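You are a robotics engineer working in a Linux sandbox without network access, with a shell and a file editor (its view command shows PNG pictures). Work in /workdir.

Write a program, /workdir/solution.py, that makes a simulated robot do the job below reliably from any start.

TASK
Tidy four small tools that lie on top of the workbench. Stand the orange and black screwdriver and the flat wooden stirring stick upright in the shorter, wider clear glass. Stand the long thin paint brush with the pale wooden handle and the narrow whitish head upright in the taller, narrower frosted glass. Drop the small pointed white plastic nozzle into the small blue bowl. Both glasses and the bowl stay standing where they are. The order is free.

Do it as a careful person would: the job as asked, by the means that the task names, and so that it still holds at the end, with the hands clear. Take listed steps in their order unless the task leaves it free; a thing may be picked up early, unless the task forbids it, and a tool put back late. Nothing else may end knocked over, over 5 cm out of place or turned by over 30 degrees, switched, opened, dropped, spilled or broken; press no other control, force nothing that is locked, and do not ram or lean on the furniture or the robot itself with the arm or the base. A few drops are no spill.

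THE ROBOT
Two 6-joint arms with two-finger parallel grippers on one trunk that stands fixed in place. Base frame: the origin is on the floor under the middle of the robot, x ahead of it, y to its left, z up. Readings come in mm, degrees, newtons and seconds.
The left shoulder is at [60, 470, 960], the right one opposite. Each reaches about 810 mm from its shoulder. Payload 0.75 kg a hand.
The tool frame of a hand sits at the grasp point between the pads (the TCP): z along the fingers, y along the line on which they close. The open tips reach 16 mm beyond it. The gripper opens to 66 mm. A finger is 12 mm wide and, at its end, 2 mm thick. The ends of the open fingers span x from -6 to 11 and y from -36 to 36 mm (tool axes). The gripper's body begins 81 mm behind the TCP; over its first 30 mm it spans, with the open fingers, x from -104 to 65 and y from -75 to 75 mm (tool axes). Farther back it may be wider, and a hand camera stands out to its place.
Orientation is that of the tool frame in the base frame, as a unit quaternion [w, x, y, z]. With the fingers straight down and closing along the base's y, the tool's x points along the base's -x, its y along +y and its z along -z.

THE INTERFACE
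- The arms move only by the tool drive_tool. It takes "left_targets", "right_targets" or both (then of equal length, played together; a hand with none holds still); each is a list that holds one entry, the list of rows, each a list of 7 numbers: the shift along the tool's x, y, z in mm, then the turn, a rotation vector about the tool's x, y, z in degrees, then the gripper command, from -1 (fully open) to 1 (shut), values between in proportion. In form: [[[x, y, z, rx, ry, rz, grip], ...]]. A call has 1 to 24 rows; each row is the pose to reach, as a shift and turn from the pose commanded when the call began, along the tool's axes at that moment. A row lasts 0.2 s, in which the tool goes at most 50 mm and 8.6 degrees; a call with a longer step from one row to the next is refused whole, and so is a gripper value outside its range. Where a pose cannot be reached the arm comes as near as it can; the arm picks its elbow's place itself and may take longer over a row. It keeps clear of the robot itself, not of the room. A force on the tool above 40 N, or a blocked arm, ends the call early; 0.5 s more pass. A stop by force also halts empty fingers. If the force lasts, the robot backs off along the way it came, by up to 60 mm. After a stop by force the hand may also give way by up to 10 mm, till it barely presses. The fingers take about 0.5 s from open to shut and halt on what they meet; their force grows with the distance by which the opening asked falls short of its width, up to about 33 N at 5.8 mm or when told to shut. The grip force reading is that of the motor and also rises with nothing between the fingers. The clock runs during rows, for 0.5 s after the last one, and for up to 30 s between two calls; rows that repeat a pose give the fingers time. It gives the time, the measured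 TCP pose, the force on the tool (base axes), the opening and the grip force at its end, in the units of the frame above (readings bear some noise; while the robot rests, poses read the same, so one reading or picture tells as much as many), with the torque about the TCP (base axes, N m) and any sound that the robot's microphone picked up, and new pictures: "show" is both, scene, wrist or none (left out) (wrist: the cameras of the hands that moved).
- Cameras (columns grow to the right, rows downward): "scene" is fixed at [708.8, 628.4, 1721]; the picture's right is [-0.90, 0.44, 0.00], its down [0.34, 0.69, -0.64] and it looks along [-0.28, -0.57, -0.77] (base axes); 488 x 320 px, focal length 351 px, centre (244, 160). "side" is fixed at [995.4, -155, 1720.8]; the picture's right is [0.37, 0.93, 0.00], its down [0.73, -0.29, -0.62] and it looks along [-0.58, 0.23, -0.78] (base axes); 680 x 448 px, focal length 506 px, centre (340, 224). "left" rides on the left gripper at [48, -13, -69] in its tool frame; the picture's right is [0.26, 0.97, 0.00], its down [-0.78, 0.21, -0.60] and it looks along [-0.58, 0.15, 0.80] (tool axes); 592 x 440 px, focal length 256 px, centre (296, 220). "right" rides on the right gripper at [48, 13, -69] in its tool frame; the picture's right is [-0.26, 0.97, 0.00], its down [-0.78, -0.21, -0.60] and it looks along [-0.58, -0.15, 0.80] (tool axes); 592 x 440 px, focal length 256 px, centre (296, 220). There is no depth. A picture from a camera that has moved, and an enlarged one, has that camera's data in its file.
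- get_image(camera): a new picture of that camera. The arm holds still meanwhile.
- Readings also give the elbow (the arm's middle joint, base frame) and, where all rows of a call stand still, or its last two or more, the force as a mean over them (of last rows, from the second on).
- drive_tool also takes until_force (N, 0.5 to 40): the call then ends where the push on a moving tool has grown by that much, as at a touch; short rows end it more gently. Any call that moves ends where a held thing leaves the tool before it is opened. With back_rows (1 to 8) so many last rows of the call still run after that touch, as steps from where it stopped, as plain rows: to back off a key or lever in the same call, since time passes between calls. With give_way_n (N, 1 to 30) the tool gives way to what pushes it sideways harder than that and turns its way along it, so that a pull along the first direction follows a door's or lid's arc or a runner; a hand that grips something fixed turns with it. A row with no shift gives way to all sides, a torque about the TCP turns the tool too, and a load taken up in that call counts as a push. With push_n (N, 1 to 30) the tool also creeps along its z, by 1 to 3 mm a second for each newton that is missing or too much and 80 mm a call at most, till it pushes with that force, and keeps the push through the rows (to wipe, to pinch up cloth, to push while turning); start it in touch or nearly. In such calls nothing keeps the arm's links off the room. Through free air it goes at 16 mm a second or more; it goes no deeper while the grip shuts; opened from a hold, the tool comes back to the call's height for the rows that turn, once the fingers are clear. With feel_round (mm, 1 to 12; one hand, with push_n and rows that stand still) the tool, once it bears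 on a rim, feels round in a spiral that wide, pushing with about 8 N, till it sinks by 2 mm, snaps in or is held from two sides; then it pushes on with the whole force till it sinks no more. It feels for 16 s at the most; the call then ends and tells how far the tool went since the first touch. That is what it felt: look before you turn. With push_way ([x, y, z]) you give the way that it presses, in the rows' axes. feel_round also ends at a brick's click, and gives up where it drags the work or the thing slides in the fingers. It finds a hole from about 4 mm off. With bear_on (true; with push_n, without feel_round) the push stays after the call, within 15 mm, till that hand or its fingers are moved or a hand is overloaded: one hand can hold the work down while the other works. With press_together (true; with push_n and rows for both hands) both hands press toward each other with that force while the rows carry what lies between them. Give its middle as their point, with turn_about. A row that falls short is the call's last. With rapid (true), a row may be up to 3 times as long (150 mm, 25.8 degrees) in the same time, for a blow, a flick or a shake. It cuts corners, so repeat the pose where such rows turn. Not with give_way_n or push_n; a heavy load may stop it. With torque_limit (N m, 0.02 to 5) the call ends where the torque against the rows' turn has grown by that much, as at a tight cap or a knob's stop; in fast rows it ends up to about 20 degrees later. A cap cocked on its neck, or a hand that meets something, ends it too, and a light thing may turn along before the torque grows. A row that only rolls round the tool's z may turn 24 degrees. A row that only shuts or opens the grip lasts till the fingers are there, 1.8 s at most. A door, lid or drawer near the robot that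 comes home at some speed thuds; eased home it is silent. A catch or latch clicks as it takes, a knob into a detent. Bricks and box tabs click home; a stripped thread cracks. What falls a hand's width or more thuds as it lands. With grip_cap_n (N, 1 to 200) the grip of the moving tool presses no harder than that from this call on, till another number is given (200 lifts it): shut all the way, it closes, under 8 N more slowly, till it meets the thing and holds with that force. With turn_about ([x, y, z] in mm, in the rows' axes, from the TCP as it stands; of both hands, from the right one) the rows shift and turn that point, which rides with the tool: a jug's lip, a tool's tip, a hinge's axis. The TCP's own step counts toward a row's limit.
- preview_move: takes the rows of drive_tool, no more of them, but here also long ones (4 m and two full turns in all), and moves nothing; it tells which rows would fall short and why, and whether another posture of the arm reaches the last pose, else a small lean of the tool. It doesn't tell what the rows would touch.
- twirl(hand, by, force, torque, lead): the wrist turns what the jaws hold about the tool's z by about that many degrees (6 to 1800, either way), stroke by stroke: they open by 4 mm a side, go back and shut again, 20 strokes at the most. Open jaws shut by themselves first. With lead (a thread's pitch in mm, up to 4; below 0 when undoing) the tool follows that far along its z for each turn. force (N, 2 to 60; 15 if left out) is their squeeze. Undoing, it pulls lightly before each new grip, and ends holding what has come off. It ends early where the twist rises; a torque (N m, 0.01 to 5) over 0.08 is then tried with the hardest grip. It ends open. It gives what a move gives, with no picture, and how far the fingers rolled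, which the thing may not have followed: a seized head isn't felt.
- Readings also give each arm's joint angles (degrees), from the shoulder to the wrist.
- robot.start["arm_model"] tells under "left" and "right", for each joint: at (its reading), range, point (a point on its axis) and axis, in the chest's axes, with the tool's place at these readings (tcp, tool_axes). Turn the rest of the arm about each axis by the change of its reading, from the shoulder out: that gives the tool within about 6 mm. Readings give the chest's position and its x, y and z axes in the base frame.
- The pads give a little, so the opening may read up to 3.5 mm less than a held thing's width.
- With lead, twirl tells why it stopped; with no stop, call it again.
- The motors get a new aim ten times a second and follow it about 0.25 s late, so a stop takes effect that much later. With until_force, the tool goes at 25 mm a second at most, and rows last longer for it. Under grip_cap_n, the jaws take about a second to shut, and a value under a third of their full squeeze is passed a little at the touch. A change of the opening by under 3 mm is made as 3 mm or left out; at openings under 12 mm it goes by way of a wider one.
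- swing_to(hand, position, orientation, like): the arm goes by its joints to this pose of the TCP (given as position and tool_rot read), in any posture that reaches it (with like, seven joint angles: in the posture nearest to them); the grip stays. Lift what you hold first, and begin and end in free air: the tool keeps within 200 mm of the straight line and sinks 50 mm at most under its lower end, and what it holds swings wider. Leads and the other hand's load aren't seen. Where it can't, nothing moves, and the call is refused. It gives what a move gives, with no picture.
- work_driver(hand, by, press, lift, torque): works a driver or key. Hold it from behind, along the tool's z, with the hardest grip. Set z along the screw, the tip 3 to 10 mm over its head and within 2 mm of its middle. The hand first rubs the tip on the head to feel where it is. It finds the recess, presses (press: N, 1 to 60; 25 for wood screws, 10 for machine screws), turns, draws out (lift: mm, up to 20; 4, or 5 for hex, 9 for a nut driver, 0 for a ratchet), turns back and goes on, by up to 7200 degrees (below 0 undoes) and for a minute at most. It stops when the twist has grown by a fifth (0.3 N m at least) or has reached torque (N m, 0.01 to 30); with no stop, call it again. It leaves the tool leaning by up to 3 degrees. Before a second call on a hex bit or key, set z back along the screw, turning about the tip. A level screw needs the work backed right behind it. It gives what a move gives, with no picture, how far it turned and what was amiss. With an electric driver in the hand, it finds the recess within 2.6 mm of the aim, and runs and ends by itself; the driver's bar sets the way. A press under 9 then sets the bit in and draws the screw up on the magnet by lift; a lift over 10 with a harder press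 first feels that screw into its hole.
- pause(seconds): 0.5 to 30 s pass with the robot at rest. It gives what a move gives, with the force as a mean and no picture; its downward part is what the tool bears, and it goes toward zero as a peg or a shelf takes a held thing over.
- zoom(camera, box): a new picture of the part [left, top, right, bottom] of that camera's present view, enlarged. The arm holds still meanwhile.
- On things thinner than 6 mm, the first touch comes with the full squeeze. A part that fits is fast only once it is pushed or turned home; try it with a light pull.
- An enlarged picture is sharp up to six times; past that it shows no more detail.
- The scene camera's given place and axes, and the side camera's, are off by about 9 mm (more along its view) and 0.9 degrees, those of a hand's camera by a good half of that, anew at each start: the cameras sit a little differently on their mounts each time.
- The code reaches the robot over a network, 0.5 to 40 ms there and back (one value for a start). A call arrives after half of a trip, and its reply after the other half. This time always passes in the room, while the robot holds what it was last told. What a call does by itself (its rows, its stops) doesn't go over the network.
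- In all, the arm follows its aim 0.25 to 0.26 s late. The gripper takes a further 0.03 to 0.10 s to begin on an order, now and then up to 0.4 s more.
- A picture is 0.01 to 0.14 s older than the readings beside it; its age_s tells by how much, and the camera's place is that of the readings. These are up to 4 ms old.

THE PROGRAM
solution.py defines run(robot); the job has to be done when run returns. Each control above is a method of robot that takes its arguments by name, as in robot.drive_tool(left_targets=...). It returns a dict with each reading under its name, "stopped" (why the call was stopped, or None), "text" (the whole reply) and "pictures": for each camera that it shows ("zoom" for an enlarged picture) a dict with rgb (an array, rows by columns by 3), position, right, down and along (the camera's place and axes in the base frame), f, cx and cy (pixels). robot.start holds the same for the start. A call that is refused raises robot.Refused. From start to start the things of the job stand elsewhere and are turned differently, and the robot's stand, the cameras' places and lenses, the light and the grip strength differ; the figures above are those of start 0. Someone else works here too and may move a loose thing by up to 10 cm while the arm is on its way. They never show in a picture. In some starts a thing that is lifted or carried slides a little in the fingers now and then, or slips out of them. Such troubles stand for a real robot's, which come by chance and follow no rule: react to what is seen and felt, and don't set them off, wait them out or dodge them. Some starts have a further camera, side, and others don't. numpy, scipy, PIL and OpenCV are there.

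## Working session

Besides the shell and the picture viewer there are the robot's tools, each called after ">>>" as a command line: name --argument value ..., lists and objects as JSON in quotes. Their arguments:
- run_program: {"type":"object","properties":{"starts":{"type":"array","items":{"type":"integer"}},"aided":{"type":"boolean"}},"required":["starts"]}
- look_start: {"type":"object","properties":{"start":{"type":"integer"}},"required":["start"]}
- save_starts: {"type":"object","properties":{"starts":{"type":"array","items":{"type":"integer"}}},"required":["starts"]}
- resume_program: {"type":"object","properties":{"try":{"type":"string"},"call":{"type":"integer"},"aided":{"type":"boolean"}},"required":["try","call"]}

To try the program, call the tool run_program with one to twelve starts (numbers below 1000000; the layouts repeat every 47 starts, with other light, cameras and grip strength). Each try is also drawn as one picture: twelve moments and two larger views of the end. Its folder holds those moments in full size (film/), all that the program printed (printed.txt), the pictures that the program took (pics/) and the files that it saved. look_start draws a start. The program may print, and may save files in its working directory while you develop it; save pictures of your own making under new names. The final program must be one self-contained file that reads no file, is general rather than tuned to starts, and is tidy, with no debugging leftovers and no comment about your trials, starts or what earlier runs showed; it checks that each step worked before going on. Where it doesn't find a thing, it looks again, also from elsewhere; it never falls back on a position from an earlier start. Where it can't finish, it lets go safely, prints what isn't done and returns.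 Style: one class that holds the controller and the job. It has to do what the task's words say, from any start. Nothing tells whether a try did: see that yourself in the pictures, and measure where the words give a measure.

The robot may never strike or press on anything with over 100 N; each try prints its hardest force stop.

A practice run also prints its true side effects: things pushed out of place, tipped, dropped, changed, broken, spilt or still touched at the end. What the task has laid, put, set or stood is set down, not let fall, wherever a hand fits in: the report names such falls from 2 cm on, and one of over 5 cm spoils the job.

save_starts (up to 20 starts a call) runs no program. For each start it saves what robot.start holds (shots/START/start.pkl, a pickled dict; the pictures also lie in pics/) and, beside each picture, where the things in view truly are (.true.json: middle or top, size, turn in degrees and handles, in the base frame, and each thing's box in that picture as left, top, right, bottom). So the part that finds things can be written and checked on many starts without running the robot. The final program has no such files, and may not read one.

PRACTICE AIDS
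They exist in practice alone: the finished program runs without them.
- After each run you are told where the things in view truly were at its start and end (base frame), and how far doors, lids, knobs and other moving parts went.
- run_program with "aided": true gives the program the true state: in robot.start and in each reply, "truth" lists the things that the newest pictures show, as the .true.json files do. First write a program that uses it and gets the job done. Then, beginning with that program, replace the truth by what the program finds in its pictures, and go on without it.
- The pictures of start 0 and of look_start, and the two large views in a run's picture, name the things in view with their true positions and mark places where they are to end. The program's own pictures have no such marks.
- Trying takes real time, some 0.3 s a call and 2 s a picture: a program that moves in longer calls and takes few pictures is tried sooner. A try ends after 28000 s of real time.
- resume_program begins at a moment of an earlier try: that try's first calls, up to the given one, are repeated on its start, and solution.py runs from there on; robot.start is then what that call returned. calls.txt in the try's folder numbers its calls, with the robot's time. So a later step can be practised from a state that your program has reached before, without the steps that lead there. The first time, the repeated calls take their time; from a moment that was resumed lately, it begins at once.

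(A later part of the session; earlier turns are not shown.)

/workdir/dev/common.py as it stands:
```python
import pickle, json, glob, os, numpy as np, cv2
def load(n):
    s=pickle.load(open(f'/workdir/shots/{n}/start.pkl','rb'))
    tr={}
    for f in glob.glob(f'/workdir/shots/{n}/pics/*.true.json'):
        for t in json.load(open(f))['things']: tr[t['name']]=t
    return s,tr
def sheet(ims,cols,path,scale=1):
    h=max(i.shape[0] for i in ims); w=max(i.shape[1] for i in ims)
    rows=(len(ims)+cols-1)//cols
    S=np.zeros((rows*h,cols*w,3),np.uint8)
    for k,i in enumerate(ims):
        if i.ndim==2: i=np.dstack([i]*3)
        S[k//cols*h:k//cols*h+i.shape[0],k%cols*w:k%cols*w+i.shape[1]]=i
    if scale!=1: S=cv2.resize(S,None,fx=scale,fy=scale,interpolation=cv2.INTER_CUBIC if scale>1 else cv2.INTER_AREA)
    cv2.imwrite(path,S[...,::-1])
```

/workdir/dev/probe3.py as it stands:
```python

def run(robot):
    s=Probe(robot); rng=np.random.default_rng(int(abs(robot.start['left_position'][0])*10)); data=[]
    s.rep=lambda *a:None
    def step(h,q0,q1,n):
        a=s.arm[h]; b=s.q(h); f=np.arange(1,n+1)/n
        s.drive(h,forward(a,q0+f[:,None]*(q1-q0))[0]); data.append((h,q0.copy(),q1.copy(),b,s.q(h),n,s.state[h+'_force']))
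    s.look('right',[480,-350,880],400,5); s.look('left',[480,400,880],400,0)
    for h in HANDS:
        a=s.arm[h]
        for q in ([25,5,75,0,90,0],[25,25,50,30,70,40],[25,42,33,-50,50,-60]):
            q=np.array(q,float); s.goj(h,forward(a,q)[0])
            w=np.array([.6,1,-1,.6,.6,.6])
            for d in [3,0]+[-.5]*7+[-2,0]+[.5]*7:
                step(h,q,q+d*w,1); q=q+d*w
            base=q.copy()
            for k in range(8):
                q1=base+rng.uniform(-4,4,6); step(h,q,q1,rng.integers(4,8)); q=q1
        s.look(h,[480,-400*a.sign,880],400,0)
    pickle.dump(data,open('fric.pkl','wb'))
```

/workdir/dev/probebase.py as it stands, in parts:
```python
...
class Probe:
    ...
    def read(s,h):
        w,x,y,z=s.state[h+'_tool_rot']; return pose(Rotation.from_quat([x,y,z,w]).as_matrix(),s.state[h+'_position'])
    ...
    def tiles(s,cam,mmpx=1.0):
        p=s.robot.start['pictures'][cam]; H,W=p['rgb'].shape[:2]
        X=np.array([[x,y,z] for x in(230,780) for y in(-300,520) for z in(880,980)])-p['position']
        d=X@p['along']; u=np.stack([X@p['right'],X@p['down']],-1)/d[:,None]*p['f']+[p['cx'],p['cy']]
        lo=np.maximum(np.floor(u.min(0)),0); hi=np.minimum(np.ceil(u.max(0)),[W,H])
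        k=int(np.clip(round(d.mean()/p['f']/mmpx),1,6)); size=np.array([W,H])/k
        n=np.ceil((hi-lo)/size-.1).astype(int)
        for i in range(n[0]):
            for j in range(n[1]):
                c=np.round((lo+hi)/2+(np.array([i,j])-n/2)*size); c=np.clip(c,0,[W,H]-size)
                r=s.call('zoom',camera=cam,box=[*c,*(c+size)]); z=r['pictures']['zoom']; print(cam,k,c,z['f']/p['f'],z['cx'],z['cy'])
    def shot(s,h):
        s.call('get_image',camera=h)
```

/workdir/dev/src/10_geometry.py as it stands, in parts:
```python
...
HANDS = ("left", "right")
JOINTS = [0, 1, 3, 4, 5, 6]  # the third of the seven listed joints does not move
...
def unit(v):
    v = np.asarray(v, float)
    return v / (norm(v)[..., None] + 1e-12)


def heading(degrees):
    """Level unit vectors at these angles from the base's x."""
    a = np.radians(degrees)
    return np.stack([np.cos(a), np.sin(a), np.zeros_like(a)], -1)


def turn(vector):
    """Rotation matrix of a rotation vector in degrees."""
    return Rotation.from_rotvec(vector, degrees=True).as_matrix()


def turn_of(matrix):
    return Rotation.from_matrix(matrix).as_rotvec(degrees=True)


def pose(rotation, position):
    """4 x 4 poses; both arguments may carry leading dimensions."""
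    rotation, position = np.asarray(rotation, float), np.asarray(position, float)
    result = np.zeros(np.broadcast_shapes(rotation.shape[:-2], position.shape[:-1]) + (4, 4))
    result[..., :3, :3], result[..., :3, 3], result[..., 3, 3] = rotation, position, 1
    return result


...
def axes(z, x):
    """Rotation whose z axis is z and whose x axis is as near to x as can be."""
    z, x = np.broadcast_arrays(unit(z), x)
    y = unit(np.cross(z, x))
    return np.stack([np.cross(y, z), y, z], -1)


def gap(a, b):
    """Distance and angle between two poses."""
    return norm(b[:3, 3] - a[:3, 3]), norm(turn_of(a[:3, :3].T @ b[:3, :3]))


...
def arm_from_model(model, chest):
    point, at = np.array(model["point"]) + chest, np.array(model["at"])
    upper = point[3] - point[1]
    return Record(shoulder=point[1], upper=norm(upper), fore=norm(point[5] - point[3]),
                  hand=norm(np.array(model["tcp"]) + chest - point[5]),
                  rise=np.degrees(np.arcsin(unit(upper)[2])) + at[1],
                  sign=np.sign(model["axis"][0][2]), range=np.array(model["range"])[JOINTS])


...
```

```bash
cd /workdir/dev; python3 - <<'E'
s=open('src/10_geometry.py').read()
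s=s.replace('''    upper = point[3] - point[1]
''','''    upper, sign = point[3] - point[1], np.sign(model["axis"][0][2])
''').replace('''rise=np.degrees(np.arcsin(unit(upper)[2])) + at[1],
                  sign=np.sign(model["axis"][0][2]),''','''rise=np.degrees(np.arctan2(upper[2], upper @ heading(sign * at[0]))) + at[1],
                  sign=sign,''')
open('src/10_geometry.py','w').write(s)
E
cat src/10_geometry.py probebase.py probe3.py > ../solution.py; python3 -c "
exec(open('src/10_geometry.py').read())
from common import *
for n in (0,1,17,7):
  s,_=load(n)
  for h in HANDS: a=arm_from_model(s['arm_model'][h],np.array(s['chest position'])); print(a.shoulder,a.upper,a.fore,a.hand,a.rise,s[h+'_joint angles'])
"
```

```text
[ 59.9 470.1 959.9] 305.87190129202787 299.9881497659532 199.8110607549041 78.78298064463448 [59.5, 10.4, 0.0, 52.3, 0.0, 117.9, 59.4]
[  59.9 -469.9  959.9] 305.9008662949486 299.988349773787 199.7193280581527 78.77631380760012 [60.0, 24.0, 0.0, 31.2, 0.0, 125.6, 59.8]
[ 60.1 469.9 960. ] 305.80886187290264 300.05061239730867 199.70793674764158 78.77415772950079 [49.4, 8.2, 0.0, 55.3, 0.0, 117.0, 49.4]
[  60.1 -470.1  960. ] 305.8393369074686 299.9736655108245 199.70681009920523 78.7699440839375 [0.0, -19.2, 0.0, 90.8, -0.1, 108.9, -0.2]
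[ 60.1 469.9 960. ] 305.8532000813463 300.0062999338514 199.81023497308635 78.76851766302589 [-0.1, -19.2, 0.0, 90.9, 0.1, 108.9, -0.3]
[  60.1 -470.1  960. ] 305.8238872292352 300.03724768768296 199.70425633921758 78.77386254900662 [0.0, -19.3, 0.0, 90.8, 0.0, 108.9, -0.2]
[ 60.1 470.1 960. ] 305.8693185005648 299.9983499954625 199.71131665481533 78.77529839839877 [49.2, 7.4, 0.0, 51.7, 0.0, 121.5, 49.1]
[  60.1 -469.9  960. ] 305.8670626268871 300.00529995318414 199.70530789140287 78.77704816269204 [0.0, -19.2, 0.0, 90.8, -0.1, 108.9, -0.2]
```

>>> run_program --starts '[1,2]' --aided true

```text
start 1: the program ran to its end; ended at 204 s after 170 calls; force stops 0; side effects: none; picture: runs/006_start1/film.png
truly, at the start (base frame, mm): sash brush middle [410.0, 354.0, 923.0], turned -178.0 degrees; frosted glass middle [579.0, 246.0, 938.0], turned 22.0 degrees; cross screwdriver middle [363.0, 238.0, 895.0], turned -19.0 degrees; drinking glass middle [462.0, 104.0, 929.0], turned -79.0 degrees; stirring stick middle [432.0, -10.0, 882.0], turned 175.0 degrees; cartridge nozzle middle [543.0, -144.0, 887.0], turned -127.0 degrees; small bowl middle [662.0, -176.0, 902.0], turned 80.0 degrees; cordless driver bit middle [370.0, 412.0, 908.0], turned to -0.5 degrees (shut 0.0, open 360.0); cordless driver direction switch middle [496.0, 398.0, 907.0], slid to 0.0 (shut 0.0, open 14.0); cordless driver trigger middle [447.0, 476.0, 909.0], slid to -0.0 (shut 0.0, open 8.0); cordless driver middle [459.0, 485.0, 909.0], turned -170.0 degrees
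truly, at the end (base frame, mm): sash brush middle [410.0, 354.0, 923.0], turned -178.0 degrees; frosted glass middle [579.0, 246.0, 938.0], turned 22.0 degrees; cross screwdriver middle [363.0, 238.0, 895.0], turned -19.0 degrees; drinking glass middle [462.0, 104.0, 929.0], turned -79.0 degrees; stirring stick middle [432.0, -10.0, 882.0], turned 175.0 degrees; cartridge nozzle middle [543.0, -144.0, 887.0], turned -127.0 degrees; small bowl middle [662.0, -176.0, 902.0], turned 80.0 degrees; cordless driver bit middle [370.0, 412.0, 908.0], turned to -0.5 degrees (shut 0.0, open 360.0); cordless driver trigger middle [447.0, 476.0, 909.0], slid to -0.0 (shut 0.0, open 8.0); cordless driver middle [459.0, 485.0, 909.0], turned -170.0 degrees; cordless driver direction switch middle [496.0, 398.0, 907.0], slid to 0.0 (shut 0.0, open 14.0); battery pack A middle [457.0, 593.0, 911.0], turned -170.0 degrees
truly, parts that move: cordless driver bit turns from 0 (shut) to 360 (open) degrees: -0.5 at the start, -0.5 to -0.5 on the way, -0.5 at the end; cordless driver direction switch slides from 0 (shut) to 14 (open) mm: 0 at the start, 0 to 0 on the way, 0 at the end; cordless driver trigger slides from 0 (shut) to 8 (open) mm: -0 at the start, -0 to -0 on the way, -0 at the end; heat gun switch slides from 0 (shut) to 14 (open) mm: 0 at the start, 0 to 0 on the way, 0 at the end

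start 2: the program ran to its end; ended at 203 s after 170 calls; force stops 0; side effects: none; picture: runs/006_start2/film.png
truly, at the start (base frame, mm): sash brush middle [459.0, 360.0, 922.0], turned -178.0 degrees; frosted glass middle [604.0, 305.0, 938.0], turned 47.0 degrees; cross screwdriver middle [516.0, 255.0, 895.0], turned 87.0 degrees; drinking glass middle [622.0, 6.0, 929.0], turned 109.0 degrees; stirring stick middle [408.0, 41.0, 882.0], turned 103.0 degrees; cartridge nozzle middle [458.0, -178.0, 887.0], turned -41.0 degrees; small bowl middle [683.0, -134.0, 902.0], turned 105.0 degrees; cordless driver bit middle [420.0, 412.0, 908.0], turned to -0.5 degrees (shut 0.0, open 360.0)
truly, at the end (base frame, mm): sash brush middle [459.0, 360.0, 922.0], turned -178.0 degrees; frosted glass middle [604.0, 305.0, 938.0], turned 47.0 degrees; cross screwdriver middle [516.0, 255.0, 895.0], turned 87.0 degrees; drinking glass middle [622.0, 6.0, 929.0], turned 109.0 degrees; stirring stick middle [408.0, 41.0, 882.0], turned 103.0 degrees; cartridge nozzle middle [458.0, -178.0, 887.0], turned -41.0 degrees; small bowl middle [683.0, -134.0, 902.0], turned 105.0 degrees; cordless driver bit middle [420.0, 412.0, 908.0], turned to -0.5 degrees (shut 0.0, open 360.0); cordless driver trigger middle [497.0, 476.0, 909.0], slid to -0.0 (shut 0.0, open 8.0); cordless driver middle [509.0, 485.0, 909.0], turned -170.0 degrees; cordless driver direction switch middle [546.0, 398.0, 907.0], slid to 0.0 (shut 0.0, open 14.0); battery pack A middle [507.0, 593.0, 911.0], turned -170.0 degrees; battery pack A latch middle [547.0, 603.0, 911.0], turned to 0.0 degrees (shut 0.0, open 60.0)
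truly, parts that move: cordless driver bit turns from 0 (shut) to 360 (open) degrees: -0.5 at the start, -0.5 to -0.5 on the way, -0.5 at the end; cordless driver trigger slides from 0 (shut) to 8 (open) mm: -0 at the start, -0 to -0 on the way, -0 at the end; cordless driver direction switch slides from 0 (shut) to 14 (open) mm: 0 at the start, 0 to 0 on the way, 0 at the end; battery pack A latch turns from 0 (shut) to 60 (open) degrees: 0 at the start, 0 to 0 on the way, 0 at the end; heat gun switch slides from 0 (shut) to 14 (open) mm: 0 at the start, 0 to 0 on the way, 0 at the end
```

```bash
cd /workdir/dev; python3 -c "
exec(open('src/10_geometry.py').read())
import pickle
np.set_printoptions(precision=1,suppress=True,linewidth=220)
for run in ('006_start1','006_start2'):
  d=pickle.load(open(f'../runs/{run}/fric.pkl','rb'))
  for b in (range(6) if run[-1]=='1' else (2,5)):
    blk=d[b*26:b*26+26]
    print(run,blk[0][0],blk[0][1])
    for j in ((0,1,2,3,4,5) if b in(0,2) and run[-1]=='1' else (1,2,4)):
      print(' j',j,' '.join('%4.1f'%(x[4][j]-x[2][j]) for x in blk[:18]),'|',' '.join('%+.0f:%.1f'%(x[2][j]-x[1][j],x[4][j]-x[2][j]) for x in blk[18:]))
"
```

```text
006_start1 left [25.  5. 75.  0. 90.  0.]
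 j 0 -0.5 -0.5 -0.2 -0.2 -0.2 -0.3 -0.3 -0.1 -0.3 -0.3 -0.4 -0.5 -0.6 -0.6 -0.6 -0.5 -0.6 -0.5 | -3:-0.2 +7:-0.3 -4:0.1 +3:-0.5 -4:-0.1 -1:-0.2 +3:-0.4 +3:-0.4
 j 1 -0.9 -0.8 -0.3  0.2  0.7  1.1  1.4  1.5  1.7  1.5  1.5  1.0  0.5  0.0 -0.5 -0.6 -0.5 -0.7 | +1:-0.7 -4:1.6 +1:0.7 +3:-0.5 +2:-0.9 -5:1.4 +1:0.6 +1:-0.4
 j 2  0.9  0.8  0.3 -0.1 -0.3 -0.4  0.0 -0.1 -0.5 -0.4 -0.4  0.2  0.6  0.6  0.5  0.3  0.1  0.5 | +0:0.0 +2:-0.3 +0:0.0 -1:0.4 -3:0.8 +4:0.1 -5:0.3 +3:-0.0
 j 3  0.3  0.3  0.5  0.3  0.4  0.7  0.8  0.4  0.7  0.8  0.8  0.4  0.6  0.4  0.4  0.1  0.3  0.1 | +1:0.6 +2:0.1 -5:0.4 -0:0.4 +0:0.4 +6:0.3 -7:0.6 +5:0.1
 j 4 -0.5 -0.4 -0.1  0.2  0.4  0.5  0.2  0.2  0.5  0.4  0.4  0.1 -0.2 -0.4 -0.2 -0.1  0.1 -0.1 | -4:0.3 +5:-0.3 +0:-0.3 -4:0.5 +3:-0.5 -0:0.0 -2:0.4 +1:-0.6
 j 5 -0.5 -0.4 -0.2 -0.2 -0.3 -0.4 -0.2 -0.3 -0.4 -0.6 -0.6 -0.7 -0.7 -0.6 -0.5 -0.3 -0.5 -0.4 | +4:-0.5 -7:0.2 +3:-0.5 -2:-0.2 +5:-0.6 +1:-0.6 -2:-0.1 -4:-0.0
006_start1 left [25. 25. 50. 30. 70. 40.]
 j 1 -0.8 -0.8 -0.2  0.3  0.8  1.3  1.8  2.1  2.2  2.2  2.2  1.6  1.1  0.6  0.1 -0.3 -0.5 -0.6 | +3:-0.6 -5:2.2 +5:-0.5 -3:2.2 -2:2.1 +1:1.0 -0:1.4 +2:-0.2
 j 2  1.1  1.1  0.4 -0.1  0.1 -0.1  0.0 -0.3 -0.5 -0.6 -0.5  0.0  0.2 -0.1  0.2  0.7  0.6  0.6 | -2:0.7 +3:-0.4 -0:0.1 +4:-0.5 -4:0.1 +4:0.1 -2:0.6 -2:-0.2
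 j 4 -0.6 -0.6 -0.1  0.3  0.2  0.3  0.2  0.5  0.7  0.6  0.6  0.3  0.3  0.4  0.2 -0.1 -0.1 -0.1 | -4:0.3 +6:0.1 -3:0.3 +3:-0.0 -2:0.4 +2:-0.2 -1:0.5 -2:0.9
006_start1 left [ 25.  42.  33. -50.  50. -60.]
 j 0 -0.4 -0.3 -0.1 -0.1  0.1 -0.1  0.0  0.0 -0.1  0.0  0.0 -0.3 -0.4 -0.3 -0.3 -0.3 -0.2 -0.3 | +3:-0.3 -7:-0.1 +7:-0.4 -1:0.0 -1:0.0 +1:-0.3 +2:-0.2 -7:0.0
 j 1 -0.4 -0.3  0.3  0.8  1.3  1.7  2.2  2.7  2.4  2.9  2.8  2.3  1.8  1.3  0.8  0.3  1.0  0.5 | -3:2.9 -0:2.5 -1:3.4 +6:0.4 +2:0.1 -2:2.5 +1:1.9 -1:2.6
 j 2  0.6  0.5  0.2  0.7 -0.2 -0.2 -0.3 -0.6 -0.4 -1.1 -1.0 -1.0 -0.7 -0.8 -0.4 -0.8 -2.2 -0.5 | -2:-0.4 +4:-1.2 -5:-2.2 +1:-1.4 -0:-0.4 -1:-1.2 +6:-0.5 -7:-2.3
 j 3  0.5  0.5  0.8  0.6  0.6  0.9  1.0  1.1  1.2  0.9  0.9  1.0  0.7  0.7  0.6  0.7  1.1  0.6 | -1:0.8 -0:1.0 -2:1.7 +4:0.9 +2:0.7 +1:0.9 -0:0.4 +1:1.2
 j 4 -0.2 -0.1  0.0 -0.2  0.2  0.2  0.4  0.5  0.2  0.8  0.7  0.6  0.3  0.4  0.1  0.3  1.1  0.3 | -3:0.8 +5:0.2 +0:0.9 -4:0.9 +5:0.2 -0:0.7 +1:0.1 -4:1.0
 j 5 -0.3 -0.3  0.0  0.3 -0.0 -0.1 -0.0 -0.6 -0.3 -0.4 -0.4 -0.7 -1.0 -0.2 -0.7 -0.5 -1.1 -0.6 | +2:-0.4 +1:-0.9 -3:-1.4 +2:-0.9 -2:-0.1 -2:-0.6 +4:-0.3 -7:-1.0
006_start1 right [25.  5. 75.  0. 90.  0.]
 j 1 -0.5 -0.1  0.4  0.9  1.4  1.9  1.7  1.9  1.5  1.7  1.6  1.1  0.6  0.1 -0.4 -0.2 -0.1 -0.4 | +3:-0.4 -5:1.8 -0:1.8 -1:1.9 +3:-0.1 +1:-0.1 -0:0.4 -1:1.0
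 j 2  1.0  0.5 -0.1 -0.4 -0.4 -0.7 -0.6 -0.8 -0.4 -0.6 -0.5  0.1  0.6  0.6  1.0  0.4  0.4  0.7 | +4:-0.3 -0:-0.0 -4:0.3 -2:-0.0 -0:0.1 +0:-0.2 +4:-0.4 -2:0.4
 j 4 -0.5  0.0  0.2  0.4  0.4  0.5  0.4  0.6  0.3  0.4  0.4 -0.0 -0.0 -0.1 -0.3  0.1  0.2 -0.1 | -3:0.4 +6:0.3 -3:0.6 -0:0.8 +5:0.0 -4:0.4 +4:-0.2 -1:0.6
006_start1 right [25. 25. 50. 30. 70. 40.]
 j 1  0.0  0.3  0.9  1.4  1.9  2.4  2.6  2.1  2.4  2.5  2.4  1.9  1.4  0.9  0.4  0.2 -0.2  0.1 | +2:0.5 -2:2.1 +2:0.1 +2:0.3 -0:0.7 -7:2.0 +3:-0.0 +0:0.2
 j 2  0.4  0.0 -0.7 -1.2 -0.8 -1.2 -1.2 -0.6 -1.1 -1.3 -1.1 -0.6 -0.1 -0.1  0.4  0.1  0.5  0.0 | -1:-0.7 +4:-0.4 -4:0.1 -4:-0.1 +5:-0.7 -3:0.4 -1:0.3 +7:-0.9
 j 4 -0.1  0.2  0.6  0.6  0.6  0.9  0.9  0.7  0.8  1.0  0.9  0.6  0.3  0.2 -0.1  0.1 -0.1  0.3 | -1:0.7 +1:-0.0 -2:0.6 +4:0.2 +0:0.4 -6:0.2 +3:0.1 -3:0.6
006_start1 right [ 25.  42.  33. -50.  50. -60.]
 j 1 -0.6 -0.6  0.3  0.8  1.3  1.8  2.3  2.7  2.8  2.7  2.7  2.2  1.6  1.2  0.7  0.4  0.4  0.2 | +2:1.1 +1:1.0 -7:2.9 +5:1.2 -3:3.1 +1:1.6 -2:3.0 +4:0.5
 j 2  2.0  2.0  0.7  0.2 -1.0 -0.5 -1.0 -1.5 -1.1 -1.0 -1.0 -0.6 -0.3  0.2  0.2  0.0 -0.1  0.1 | -3:-1.4 +3:-1.7 -2:-0.6 -0:-1.9 +4:-1.6 -2:-0.5 +0:-1.1 +2:-0.5
 j 4 -0.8 -0.8 -0.1  0.2  0.9  0.3  0.7  0.9  0.6  0.7  0.6  0.4  0.3 -0.0  0.2  0.3  0.2  0.2 | +3:0.7 -6:1.2 +2:0.4 +3:1.0 -2:0.7 +4:0.0 -1:0.8 -3:0.4
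006_start2 left [ 25.  42.  33. -50.  50. -60.]
 j 1  0.1  0.3  0.8  1.4  1.9  2.4  2.9  2.5  2.4  3.4  3.2  2.5  2.0  1.5  0.9  0.4  0.4  0.2 | +1:0.1 -4:2.5 +5:-0.2 +2:0.3 -6:3.7 -0:2.0 +3:0.7 -0:0.9
 j 2 -0.6 -0.9 -1.3 -1.3 -0.8 -0.5 -1.0 -0.9 -0.7 -2.3 -1.8 -1.2 -1.0 -0.5 -0.3 -0.8 -1.0 -0.6 | -4:-0.2 +7:-0.5 -7:-0.0 +5:-1.6 -1:-2.5 -1:0.6 -1:-1.6 +0:-1.0
 j 4  0.4  0.6  0.8  0.8  0.5  0.2  0.5  0.4  0.3  1.0  0.8  0.6  0.5  0.3  0.1  0.5  0.7  0.7 | +2:0.2 -1:0.3 -3:0.6 +1:0.5 +2:1.2 -3:0.4 +4:1.0 +1:0.6
006_start2 right [ 25.  42.  33. -50.  50. -60.]
 j 1  0.3  0.5  1.0  1.5  2.1  2.6  3.0  3.2  3.6  3.1  3.1  2.5  2.0  1.5  1.0  0.8  0.8  0.5 | -0:0.9 -1:1.6 +4:-0.2 -4:2.1 +3:0.5 -3:2.8 -0:2.9 +2:1.0
 j 2 -0.1 -0.4 -0.4 -0.6 -0.5 -0.3 -0.9 -1.3 -1.7 -1.4 -1.4 -1.7 -0.5 -0.3  0.1 -1.0 -1.1 -0.9 | +3:-0.8 -6:-2.2 +4:0.2 +3:0.6 -3:-0.5 -2:-1.3 +2:-1.7 -3:-0.2
 j 4  0.2  0.2  0.1  0.4  0.2 -0.0  0.7  0.6  0.9  0.8  0.8  1.0  0.2  0.3  0.1  0.6  0.9  0.5 | +2:0.1 -2:1.1 -3:0.1 +2:-0.1 -2:0.7 +4:0.6 -6:1.0 +1:0.3
```

```bash
cd /workdir/dev; cat > src/20_cameras.py <<'E'


# ---------------------------------------------------------------- cameras, aligned on the bench's grain

MAP_CORNER, MAP_SHAPE = np.array([150.0, -400.0]), (800, 1050)  # top view of the bench, 1 mm a pixel
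PATCH = 40


def view_of(name, picture):
    """A picture with its camera's pose (columns: right, down, along) as the robot gives it."""
    given = np.column_stack([picture["right"], picture["down"], picture["along"]])
    frame = pose(Rotation.from_matrix(given).as_matrix(), picture["position"])
    return Record(name=name, rgb=np.asarray(picture["rgb"]), frame=frame, given=frame, f=picture["f"],
                  centre=np.array([picture["cx"], picture["cy"]]) - 0.5, cache={})


def project(view, points, frame=None):
    """Pixels and depths of points in the base frame."""
    frame = view.frame if frame is None else frame
    local = (points - frame[:3, 3]) @ frame[:3, :3]
    return local[..., :2] / np.maximum(local[..., 2:], 1) * view.f + view.centre, local[..., 2]


def on_level(view, pixels, height, frame=None):
    """Where the rays of these pixels meet a level plane."""
    frame = view.frame if frame is None else frame
    local = np.concatenate([(pixels - view.centre) / view.f, np.ones(pixels.shape[:-1] + (1,))], -1)
    ray = local @ frame[:3, :3].T
    return frame[:3, 3] + ray * (height - frame[2, 3]) / np.minimum(ray[..., 2:], -1e-3)


def inside(view, pixels, margin=0):
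    rows, columns = view.rgb.shape[:2]
    return np.all((pixels >= margin) & (pixels <= np.array([columns, rows]) - 1 - margin), -1)


def lookup(image, pixels):
    """Interpolated image values at pixels (..., 2); zero outside the picture."""
    flat = pixels.reshape(-1, 2).astype(np.float32)
    padded = np.concatenate([flat, np.zeros((-len(flat) % 1024, 2), np.float32)]).reshape(-1, 1024, 2)
    values = cv2.remap(image, padded, None, cv2.INTER_LINEAR)
    return values.reshape((-1,) + image.shape[2:])[:len(flat)].reshape(pixels.shape[:-1] + image.shape[2:])


def blur(image, sigma):
    return cv2.GaussianBlur(image, (0, 0), sigma)


def map_points(cells, height):
    """Base-frame points of map cells (row, column)."""
    cells = np.asarray(cells, float)
    return np.concatenate([cells + MAP_CORNER, np.full(cells.shape[:-1] + (1,), height)], -1)


def shades(rgb):
    """Logarithmic lightness, yellowness and redness."""
    r, g, b = np.moveaxis(np.log(np.asarray(rgb, np.float32) + 8), -1, 0)
    return np.stack([(r + g + b) / 3, (r + g) / 2 - b, r - g], -1)


def wood_colour(view, height):
    """The bench's shade in this picture: the commonest light, yellowish one where the bench may be."""
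    cells = np.mgrid[150:MAP_SHAPE[0]:8, 150:MAP_SHAPE[1] - 100:8].reshape(2, -1).T
    pixels, depth = project(view, map_points(cells, height))
    seen = shades(lookup(view.rgb, pixels[inside(view, pixels) & (depth > 20)]))
    seen = seen[(seen[:, 0] > 4.5) & (seen[:, 1] > 0.15) & (seen[:, 1] < 0.8) & (seen[:, 2] > 0.02)]
    if len(seen) < 20:
        return np.array([5.2, 0.4, 0.16], np.float32)
    return np.median(seen[seen[:, 0] >= np.percentile(seen[:, 0], 30)], 0)


def top_view(view, height):
    """The bench's fine grain and paint spots from above, with a weight that is zero where hidden."""
    if "grain" not in view.cache:
        off = shades(blur(view.rgb, 0.8)) - view.wood
        bench = (off[..., 0] > -0.45) & (off[..., 1] < 0.25) & (np.abs(off[..., 2] - 0.3 * off[..., 1]) < 0.1)
        light = np.log(view.rgb[..., 1].astype(np.float32) + view.rgb[..., 2] + 10)
        view.cache["grain"] = light, cv2.erode(bench.astype(np.float32), np.ones((5, 5)))
    to_camera = np.linalg.inv(view.frame)[:3] @ np.array(
        [[0, 1, MAP_CORNER[0]], [1, 0, MAP_CORNER[1]], [0, 0, height], [0, 0, 1]])
    lens = np.array([[view.f, 0, view.centre[0]], [0, view.f, view.centre[1]], [0, 0, 1]])
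    light, bench = (cv2.warpPerspective(image, lens @ to_camera, MAP_SHAPE[::-1],
                                        flags=cv2.INTER_LINEAR | cv2.WARP_INVERSE_MAP)
                    for image in view.cache["grain"])
    rows, columns = np.ogrid[:MAP_SHAPE[0], :MAP_SHAPE[1]]
    depth = (to_camera[2, 0] * columns + to_camera[2, 1] * rows + to_camera[2, 2]).astype(np.float32)
    pixel_area = depth * depth * depth / np.float32(view.f ** 2 * (view.frame[2, 3] - height))
    bench = ((bench > 0.99) & (depth > 20) & (pixel_area < 9)).astype(np.float32)
    fine, coarse = (blur(light * bench, s) / (blur(bench, s) + 1e-4) for s in (0.9, 4))
    return np.clip(fine - coarse, -0.07, 0.07) * bench, bench / (1 + pixel_area * pixel_area)


def match_patches(top, reference, radius, most=220):
    """Cells of a top view, and the cells of the reference where the same grain lies."""
    (grain, weight), (known, known_weight) = top, reference
    half = PATCH // 2
    filled = cv2.blur((weight > 0).astype(np.float32), (PATCH, PATCH))
    stride = int(np.clip(np.sqrt(np.sum((filled > 0.7) & (known_weight > 0)) / most), 8, 40))
    edge = half + radius
    cells = np.mgrid[edge:MAP_SHAPE[0] - edge:stride, edge:MAP_SHAPE[1] - edge:stride].reshape(2, -1).T
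    pairs = []
    for row, column in cells[(filled[tuple(cells.T)] > 0.7) & (known_weight[tuple(cells.T)] > 0)]:
        patch = grain[row - half:row + half + 1, column - half:column + half + 1]
        window = known[row - edge:row + edge + 1, column - edge:column + edge + 1]
        score = cv2.matchTemplate(window, patch, cv2.TM_CCORR_NORMED)
        i, j = np.unravel_index(np.argmax(score), score.shape)
        if score[i, j] > 0.3 and 0 < min(i, j) and max(i, j) < 2 * radius:
            s = score[i - 1:i + 2, j - 1:j + 2]
            slope = np.array([s[2, 1] - s[0, 1], s[1, 2] - s[1, 0]]) / 2
            bend = np.array([s[2, 1] + s[0, 1], s[1, 2] + s[1, 0]]) - 2 * s[1, 1]
            if bend.max() < -0.012:
                pairs.append([row, column, *(np.array([row + i, column + j]) - radius - slope / bend)])
    pairs = np.array(pairs, float).reshape(-1, 4)
    return pairs[:, :2], pairs[:, 2:]


def agreeing(cells, others, tolerance):
    """Marks the matches that one view of a plane explains."""
    if len(cells) < 8:
        return np.zeros(len(cells), bool)
    warp, marks = cv2.findHomography(cells, others, cv2.RANSAC, tolerance, maxIters=20000, confidence=0.999)
    return np.zeros(len(cells), bool) if warp is None else marks.ravel() > 0


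def nudged(frame, change):
    """A pose turned about its own origin (degrees) and shifted (mm), in base axes."""
    return pose(turn(change[:3]) @ frame[:3, :3], frame[:3, 3] + change[3:6])


def softened(errors):
    """Residuals whose squares grow only logarithmically."""
    return np.sign(errors) * np.sqrt(np.log1p(errors ** 2))


def align(view, bench_map, height):
    """Corrects the view's pose so that its grain falls on the map; returns the number of matches."""
    start, best = view.frame, (0, view.frame)
    retries = [sign * axis for axis in np.eye(3) * 4 for sign in (1, -1)]
    for radius, change in [(14, np.zeros(3)), (55, np.zeros(3))] + [(35, turned) for turned in retries]:
        view.frame = pose(turn(change) @ start[:3, :3], start[:3, 3])
        for reach, tolerance in ((radius, 2.5), (9, 1.5), (4, 1.0)):
            cells, others = match_patches(top_view(view, height), bench_map, reach)
            good = agreeing(cells, others, tolerance)
            if good.sum() < 10:
                break
            pixels, depth = project(view, map_points(cells[good], height))
            targets, noise = map_points(others[good], height), 0.5 + 0.4 * view.f / depth[:, None]

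            def misfit(x):
                errors = (project(view, targets, nudged(start, x))[0] - pixels) / noise
                return np.concatenate([softened(errors).ravel(), x[:3] / 3, x[3:] / 6])

            guess = np.concatenate([turn_of(view.frame[:3, :3] @ start[:3, :3].T), (view.frame - start)[:3, 3]])
            view.frame = nudged(start, least_squares(misfit, guess, method="lm").x)
        else:
            shift, angle = gap(view.given, view.frame)
            if shift < 60 and angle < 12 and good.sum() > best[0]:
                best = good.sum(), view.frame
            if best[0] >= 35 and good.mean() > 0.55:
                break
    view.frame = best[1]
    return best[0]


def merge(tops):
    total = sum(weight for _, weight in tops)
    return sum(grain * weight for grain, weight in tops) / (total + 1e-6), total


def adjust(views, height):
    """Fits the poses of all views, and the bench's height, to each other and to the given poses."""
    tops, links = [top_view(view, height) for view in views], []
    for i, first in enumerate(views):
        for j, second in enumerate(views[:i]):
            cells, others = match_patches(tops[i], tops[j], 8, most=90)
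            good = agreeing(cells, others, 1.2)
            if good.sum() >= 12:
                pixels, depth = project(second, map_points(others[good], height))
                links.append((i, j, project(first, map_points(cells[good], height))[0], pixels,
                              0.5 + 0.6 * second.f / depth[:, None]))
    doubt = np.array([[2.5] * 3 + [6.0] * 3 if view.name in HANDS else [0.55] * 3 + [6.0] * 3 for view in views])

    def misfit(x):
        changes = x[:-1].reshape(-1, 6)
        frames = [nudged(view.given, change) for view, change in zip(views, changes)]
        parts = [(changes / doubt).ravel(), [(x[-1] - BENCH_HEIGHT) / 3]]
        for i, j, pixels, others, noise in links:
            seen = project(views[j], on_level(views[i], pixels, x[-1], frames[i]), frames[j])[0]
            parts.append(softened((seen - others) / noise).ravel())
        return np.concatenate(parts)

    guess = [[*turn_of(v.frame[:3, :3] @ v.given[:3, :3].T), *(v.frame - v.given)[:3, 3]] for v in views]
    x = least_squares(misfit, np.append(guess, height), method="lm", max_nfev=1500).x
    for view, change in zip(views, x[:-1].reshape(-1, 6)):
        view.frame = nudged(view.given, change)
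    return x[-1]


def stitch(tiles):
    """One view from enlarged pictures that a camera took at the same enlargement."""
    centre = np.max([tile.centre for tile in tiles], 0)
    corners = [np.round(centre - tile.centre).astype(int) for tile in tiles]
    rows, columns = tiles[0].rgb.shape[:2]
    right, bottom = np.max(corners, 0)
    rgb = np.zeros((bottom + rows, right + columns, 3), np.uint8)
    for tile, (left, top) in zip(tiles, corners):
        rgb[top:top + rows, left:left + columns] = tile.rgb
    return Record(**{**vars(tiles[0]), "rgb": rgb, "centre": centre, "cache": {}})
E
sed -i 's/^HANDS = .*/&\nBENCH_HEIGHT = 880.0  # nominal; refined from the pictures/' src/10_geometry.py
cat > t_reg.py <<'E'
import sys,time
for f in ('10_geometry','20_cameras'): exec(open(f'src/{f}.py').read())
from common import *
np.set_printoptions(precision=1,suppress=True,linewidth=220)
log=pickle.load(open(f'../runs/{sys.argv[1]}/log.pkl','rb'))
fixed={};hand=[];st={}
for n,k,r in log:
    st.update(r)
    if n=='zoom' and k['camera'] not in HANDS: fixed.setdefault(k['camera'],[]).append(view_of(k['camera'],r['pictures']['zoom']))
    if n=='get_image': v=view_of(k['camera'],r['pictures'][k['camera']]); v.q=np.array(st[v.name+'_joint angles'])[JOINTS]; hand.append(v)
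fixed=[stitch(t) for t in fixed.values()]
H=880.
for v in fixed+hand: v.wood=wood_colour(v,H)
def rep(v,n=''): 
    d=np.linalg.inv(v.given)@v.frame
    print(v.name,n,'rot',turn_of(v.frame[:3,:3]@v.given[:3,:3].T),'pos',(v.frame-v.given)[:3,3],getattr(v,'q',''),v.wood.round(2).tolist())
t=time.time()
tops=[top_view(fixed[0],H)]; print(time.time()-t)
done=[fixed[0]]
for v in fixed[1:]+hand[:6]:
    t=time.time(); n=align(v,merge(tops),H); rep(v,f'{n} {time.time()-t:.1f}s'); 
    if n: tops.append(top_view(v,H)); done.append(v)
for it in range(2):
    t=time.time(); H=adjust(done,H); print('H',H,time.time()-t)
    for v in done: rep(v)
M=merge([top_view(v,H) for v in done])
for v in hand[6:]:
    t=time.time(); n=align(v,M,H); rep(v,f'{n} {time.time()-t:.1f}s'); 
sheet([np.clip(128+M[0]*2500,0,255).astype(np.uint8)],1,'a.png')
pickle.dump((fixed,hand,H),open('views0.pkl','wb'))
E
python3 t_reg.py 004_start0
```

```text
Traceback (most recent call last):
  File "/workdir/dev/t_reg.py", line 13, in <module>
    for v in fixed+hand: v.wood=wood_colour(v,H)
                                ~~~~~~~~~~~^^^^^
  File "<string>", line 65, in wood_colour
  File "<string>", line 41, in lookup
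cv2.error: OpenCV(4.12.0) /io/opencv/modules/imgproc/src/imgwarp.cpp:1703: error: (-215:Assertion failed) !_map1.empty() in function 'remap'
```

View /workdir/dev/a.png

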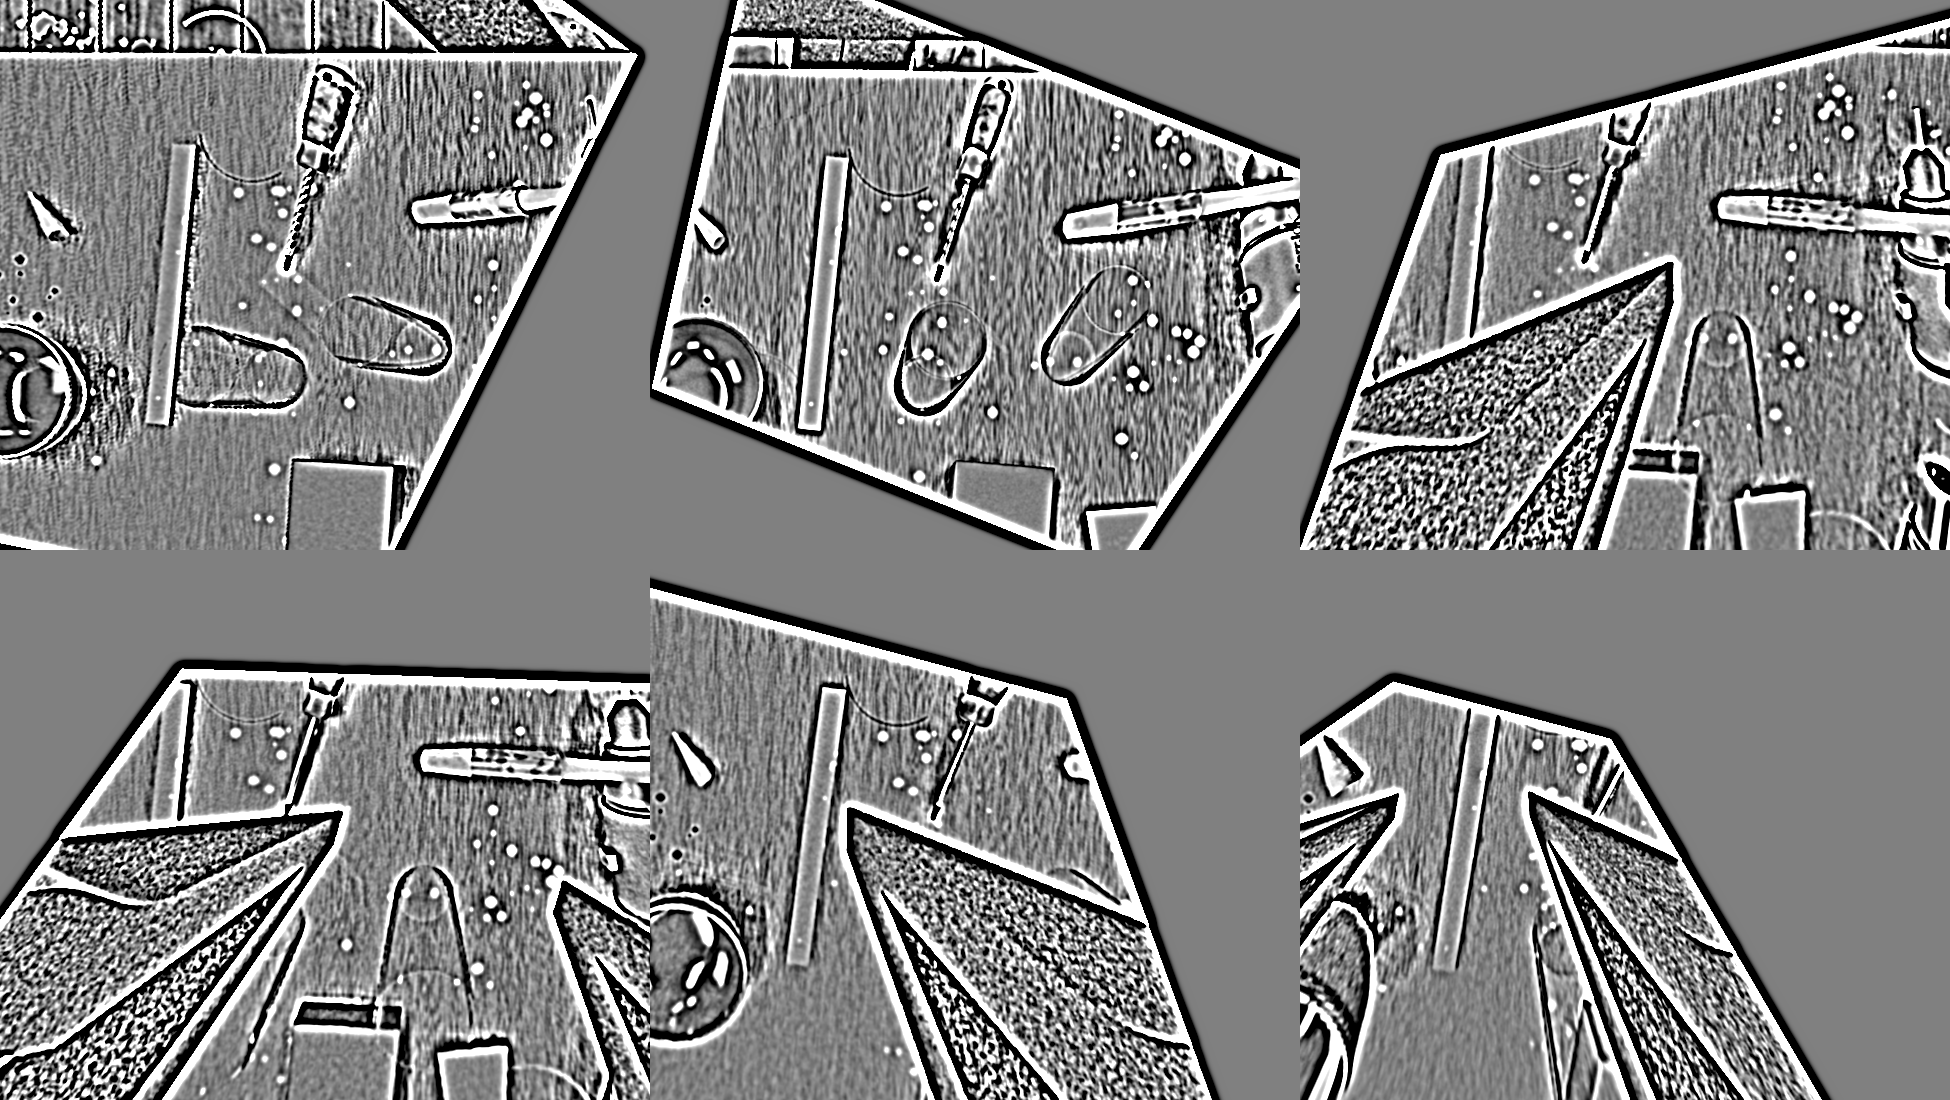

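```bash
cd /workdir/dev; sed -i 's/np.zeros((-len(flat) % 1024, 2), np.float32)/np.zeros((1024 - len(flat) % 1024, 2), np.float32)/' src/20_cameras.py; python3 t_reg.py 004_start0
```

```text
0.06781005859375
side 169 0.3s rot [ 0.5 -0.   0.4] pos [ 1.2 -5.1 20.4]  [5.21999979019165, 0.4000000059604645, 0.15000000596046448]
right 113 0.3s rot [ 0.1 -1.9  2.4] pos [ 0.2 -1.3 -9.3] [ 36.9  -0.8  75.4   0.4 101.4  -0.1] [5.380000114440918, 0.3199999928474426, 0.12999999523162842]
left 149 0.3s rot [ 2.4 -0.7  1.1] pos [ 0.9 -9.5 -2.7] [ 21.5  -6.6  79.1   0.6 108.3  -0.1] [5.230000019073486, 0.3100000023841858, 0.10999999940395355]
left 146 0.3s rot [ 2.1 -1.4  1. ] pos [ -1.  -11.3  -1.5] [43.2  5.  70.5  0.4 94.8 -0.3] [5.28000020980835, 0.28999999165534973, 0.10999999940395355]
left 183 0.3s rot [ 2.4 -0.7  1.1] pos [ 0.7 -9.6 -2.6] [ 21.8  -6.4  78.8   0.5 108.1  -0.4] [5.210000038146973, 0.3100000023841858, 0.10999999940395355]
right 139 0.3s rot [ 0.3 -1.9  2.2] pos [-1.5  2.4 -8.7] [ 50.   25.7  40.    0.3 104.2   0. ] [5.369999885559082, 0.3400000035762787, 0.14000000059604645]
right 166 0.3s rot [ 0.3 -1.9  2.2] pos [-1.7  2.4 -8.8] [ 50.   25.7  40.    0.3 104.2   0. ] [5.28000020980835, 0.3400000035762787, 0.14000000059604645]
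H 882.3295018780208 1.3886332511901855
scene  rot [ 0.4  0.2 -0.3] pos [ 3.8 -3.4  4.2]  [5.289999961853027, 0.33000001311302185, 0.14000000059604645]
side  rot [0.5 0.4 0.3] pos [ 3.9  0.  15. ]  [5.21999979019165, 0.4000000059604645, 0.15000000596046448]
right  rot [ 0.  -2.   2.2] pos [-1.1  5.7 -8. ] [ 36.9  -0.8  75.4   0.4 101.4  -0.1] [5.380000114440918, 0.3199999928474426, 0.12999999523162842]
left  rot [ 2.5 -0.8  0.9] pos [-0.  -6.6 -1.3] [ 21.5  -6.6  79.1   0.6 108.3  -0.1] [5.230000019073486, 0.3100000023841858, 0.10999999940395355]
left  rot [ 2.  -1.5  0.8] pos [-1.5 -6.3 -1.4] [43.2  5.  70.5  0.4 94.8 -0.3] [5.28000020980835, 0.28999999165534973, 0.10999999940395355]
left  rot [ 2.5 -0.9  1. ] pos [ 0.  -6.5 -1.4] [ 21.8  -6.4  78.8   0.5 108.1  -0.4] [5.210000038146973, 0.3100000023841858, 0.10999999940395355]
right  rot [ 0.3 -2.   2. ] pos [-2.5  8.5 -8.1] [ 50.   25.7  40.    0.3 104.2   0. ] [5.369999885559082, 0.3400000035762787, 0.14000000059604645]
right  rot [ 0.3 -2.   2. ] pos [-2.6  8.5 -8.2] [ 50.   25.7  40.    0.3 104.2   0. ] [5.28000020980835, 0.3400000035762787, 0.14000000059604645]
H 882.2839543582694 1.3438575267791748
scene  rot [ 0.4  0.2 -0.3] pos [ 3.7 -3.3  4.1]  [5.289999961853027, 0.33000001311302185, 0.14000000059604645]
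side  rot [0.5 0.4 0.3] pos [ 3.8 -0.1 15. ]  [5.21999979019165, 0.4000000059604645, 0.15000000596046448]
right  rot [ 0.  -2.   2.2] pos [-1.1  5.7 -8. ] [ 36.9  -0.8  75.4   0.4 101.4  -0.1] [5.380000114440918, 0.3199999928474426, 0.12999999523162842]
left  rot [ 2.5 -0.8  0.9] pos [ 0.  -6.5 -1.4] [ 21.5  -6.6  79.1   0.6 108.3  -0.1] [5.230000019073486, 0.3100000023841858, 0.10999999940395355]
left  rot [ 2.  -1.5  0.8] pos [-1.6 -6.3 -1.3] [43.2  5.  70.5  0.4 94.8 -0.3] [5.28000020980835, 0.28999999165534973, 0.10999999940395355]
left  rot [ 2.5 -0.8  1. ] pos [ 0.2 -6.5 -1.4] [ 21.8  -6.4  78.8   0.5 108.1  -0.4] [5.210000038146973, 0.3100000023841858, 0.10999999940395355]
right  rot [ 0.3 -2.   2. ] pos [-2.5  8.4 -8.1] [ 50.   25.7  40.    0.3 104.2   0. ] [5.369999885559082, 0.3400000035762787, 0.14000000059604645]
right  rot [ 0.3 -2.   2. ] pos [-2.5  8.5 -8.1] [ 50.   25.7  40.    0.3 104.2   0. ] [5.28000020980835, 0.3400000035762787, 0.14000000059604645]
right 142 0.3s rot [-0.1 -2.1  2.2] pos [-1.3  6.  -8.1] [ 36.8  -1.1  76.    0.4 100.8  -0.3] [5.349999904632568, 0.3199999928474426, 0.12999999523162842]
left 17 0.5s rot [ 1.5 -1.  -2.3] pos [-1.1 -1.4  0.5] [37.9  2.3 94.1  0.9 13.6 -0.3] [5.380000114440918, 0.25999999046325684, 0.10000000149011612]
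left 0 0.2s rot [0. 0. 0.] pos [0. 0. 0.] [38.  33.4 48.7  0.2 28.4  0.3] [5.199999809265137, 0.4000000059604645, 0.1599999964237213]
left 0 0.2s rot [0. 0. 0.] pos [0. 0. 0.] [38.  40.2 35.7  0.2 35.   0.3] [5.199999809265137, 0.4000000059604645, 0.1599999964237213]
left 144 0.3s rot [ 0.8 -2.8 -0.9] pos [-3.2 -4.6  6.9] [ 55.3  10.9  85.7 -69.3  57.1 -96.3] [5.320000171661377, 0.28999999165534973, 0.10999999940395355]
left 149 0.3s rot [ 0.9 -2.6  0.2] pos [-4.9 -4.   6.6] [  51.4   41.4   34.4  -57.6   62.4 -119. ] [5.300000190734863, 0.28999999165534973, 0.10999999940395355]
left 162 0.3s rot [ 0.9 -2.4  0.7] pos [-5.4 -2.8  5.7] [  50.8   51.1   14.7  -53.7   67.8 -128.3] [5.28000020980835, 0.28999999165534973, 0.10999999940395355]
```

```bash
cd /workdir/dev; cat > t_tip.py <<'E'
from common import *
ims=[]
for n in (0,3,4,15):
    s,_=load(n)
    for h in ('left','right'):
        im=s['pictures'][h]['rgb'][120:260,150:450]
        im=(255*(im/255.)**.6).astype(np.uint8)
        ims.append(im)
sheet(ims,2,'a.png',2)
E
python3 t_tip.py
```

```text
(no output)
```

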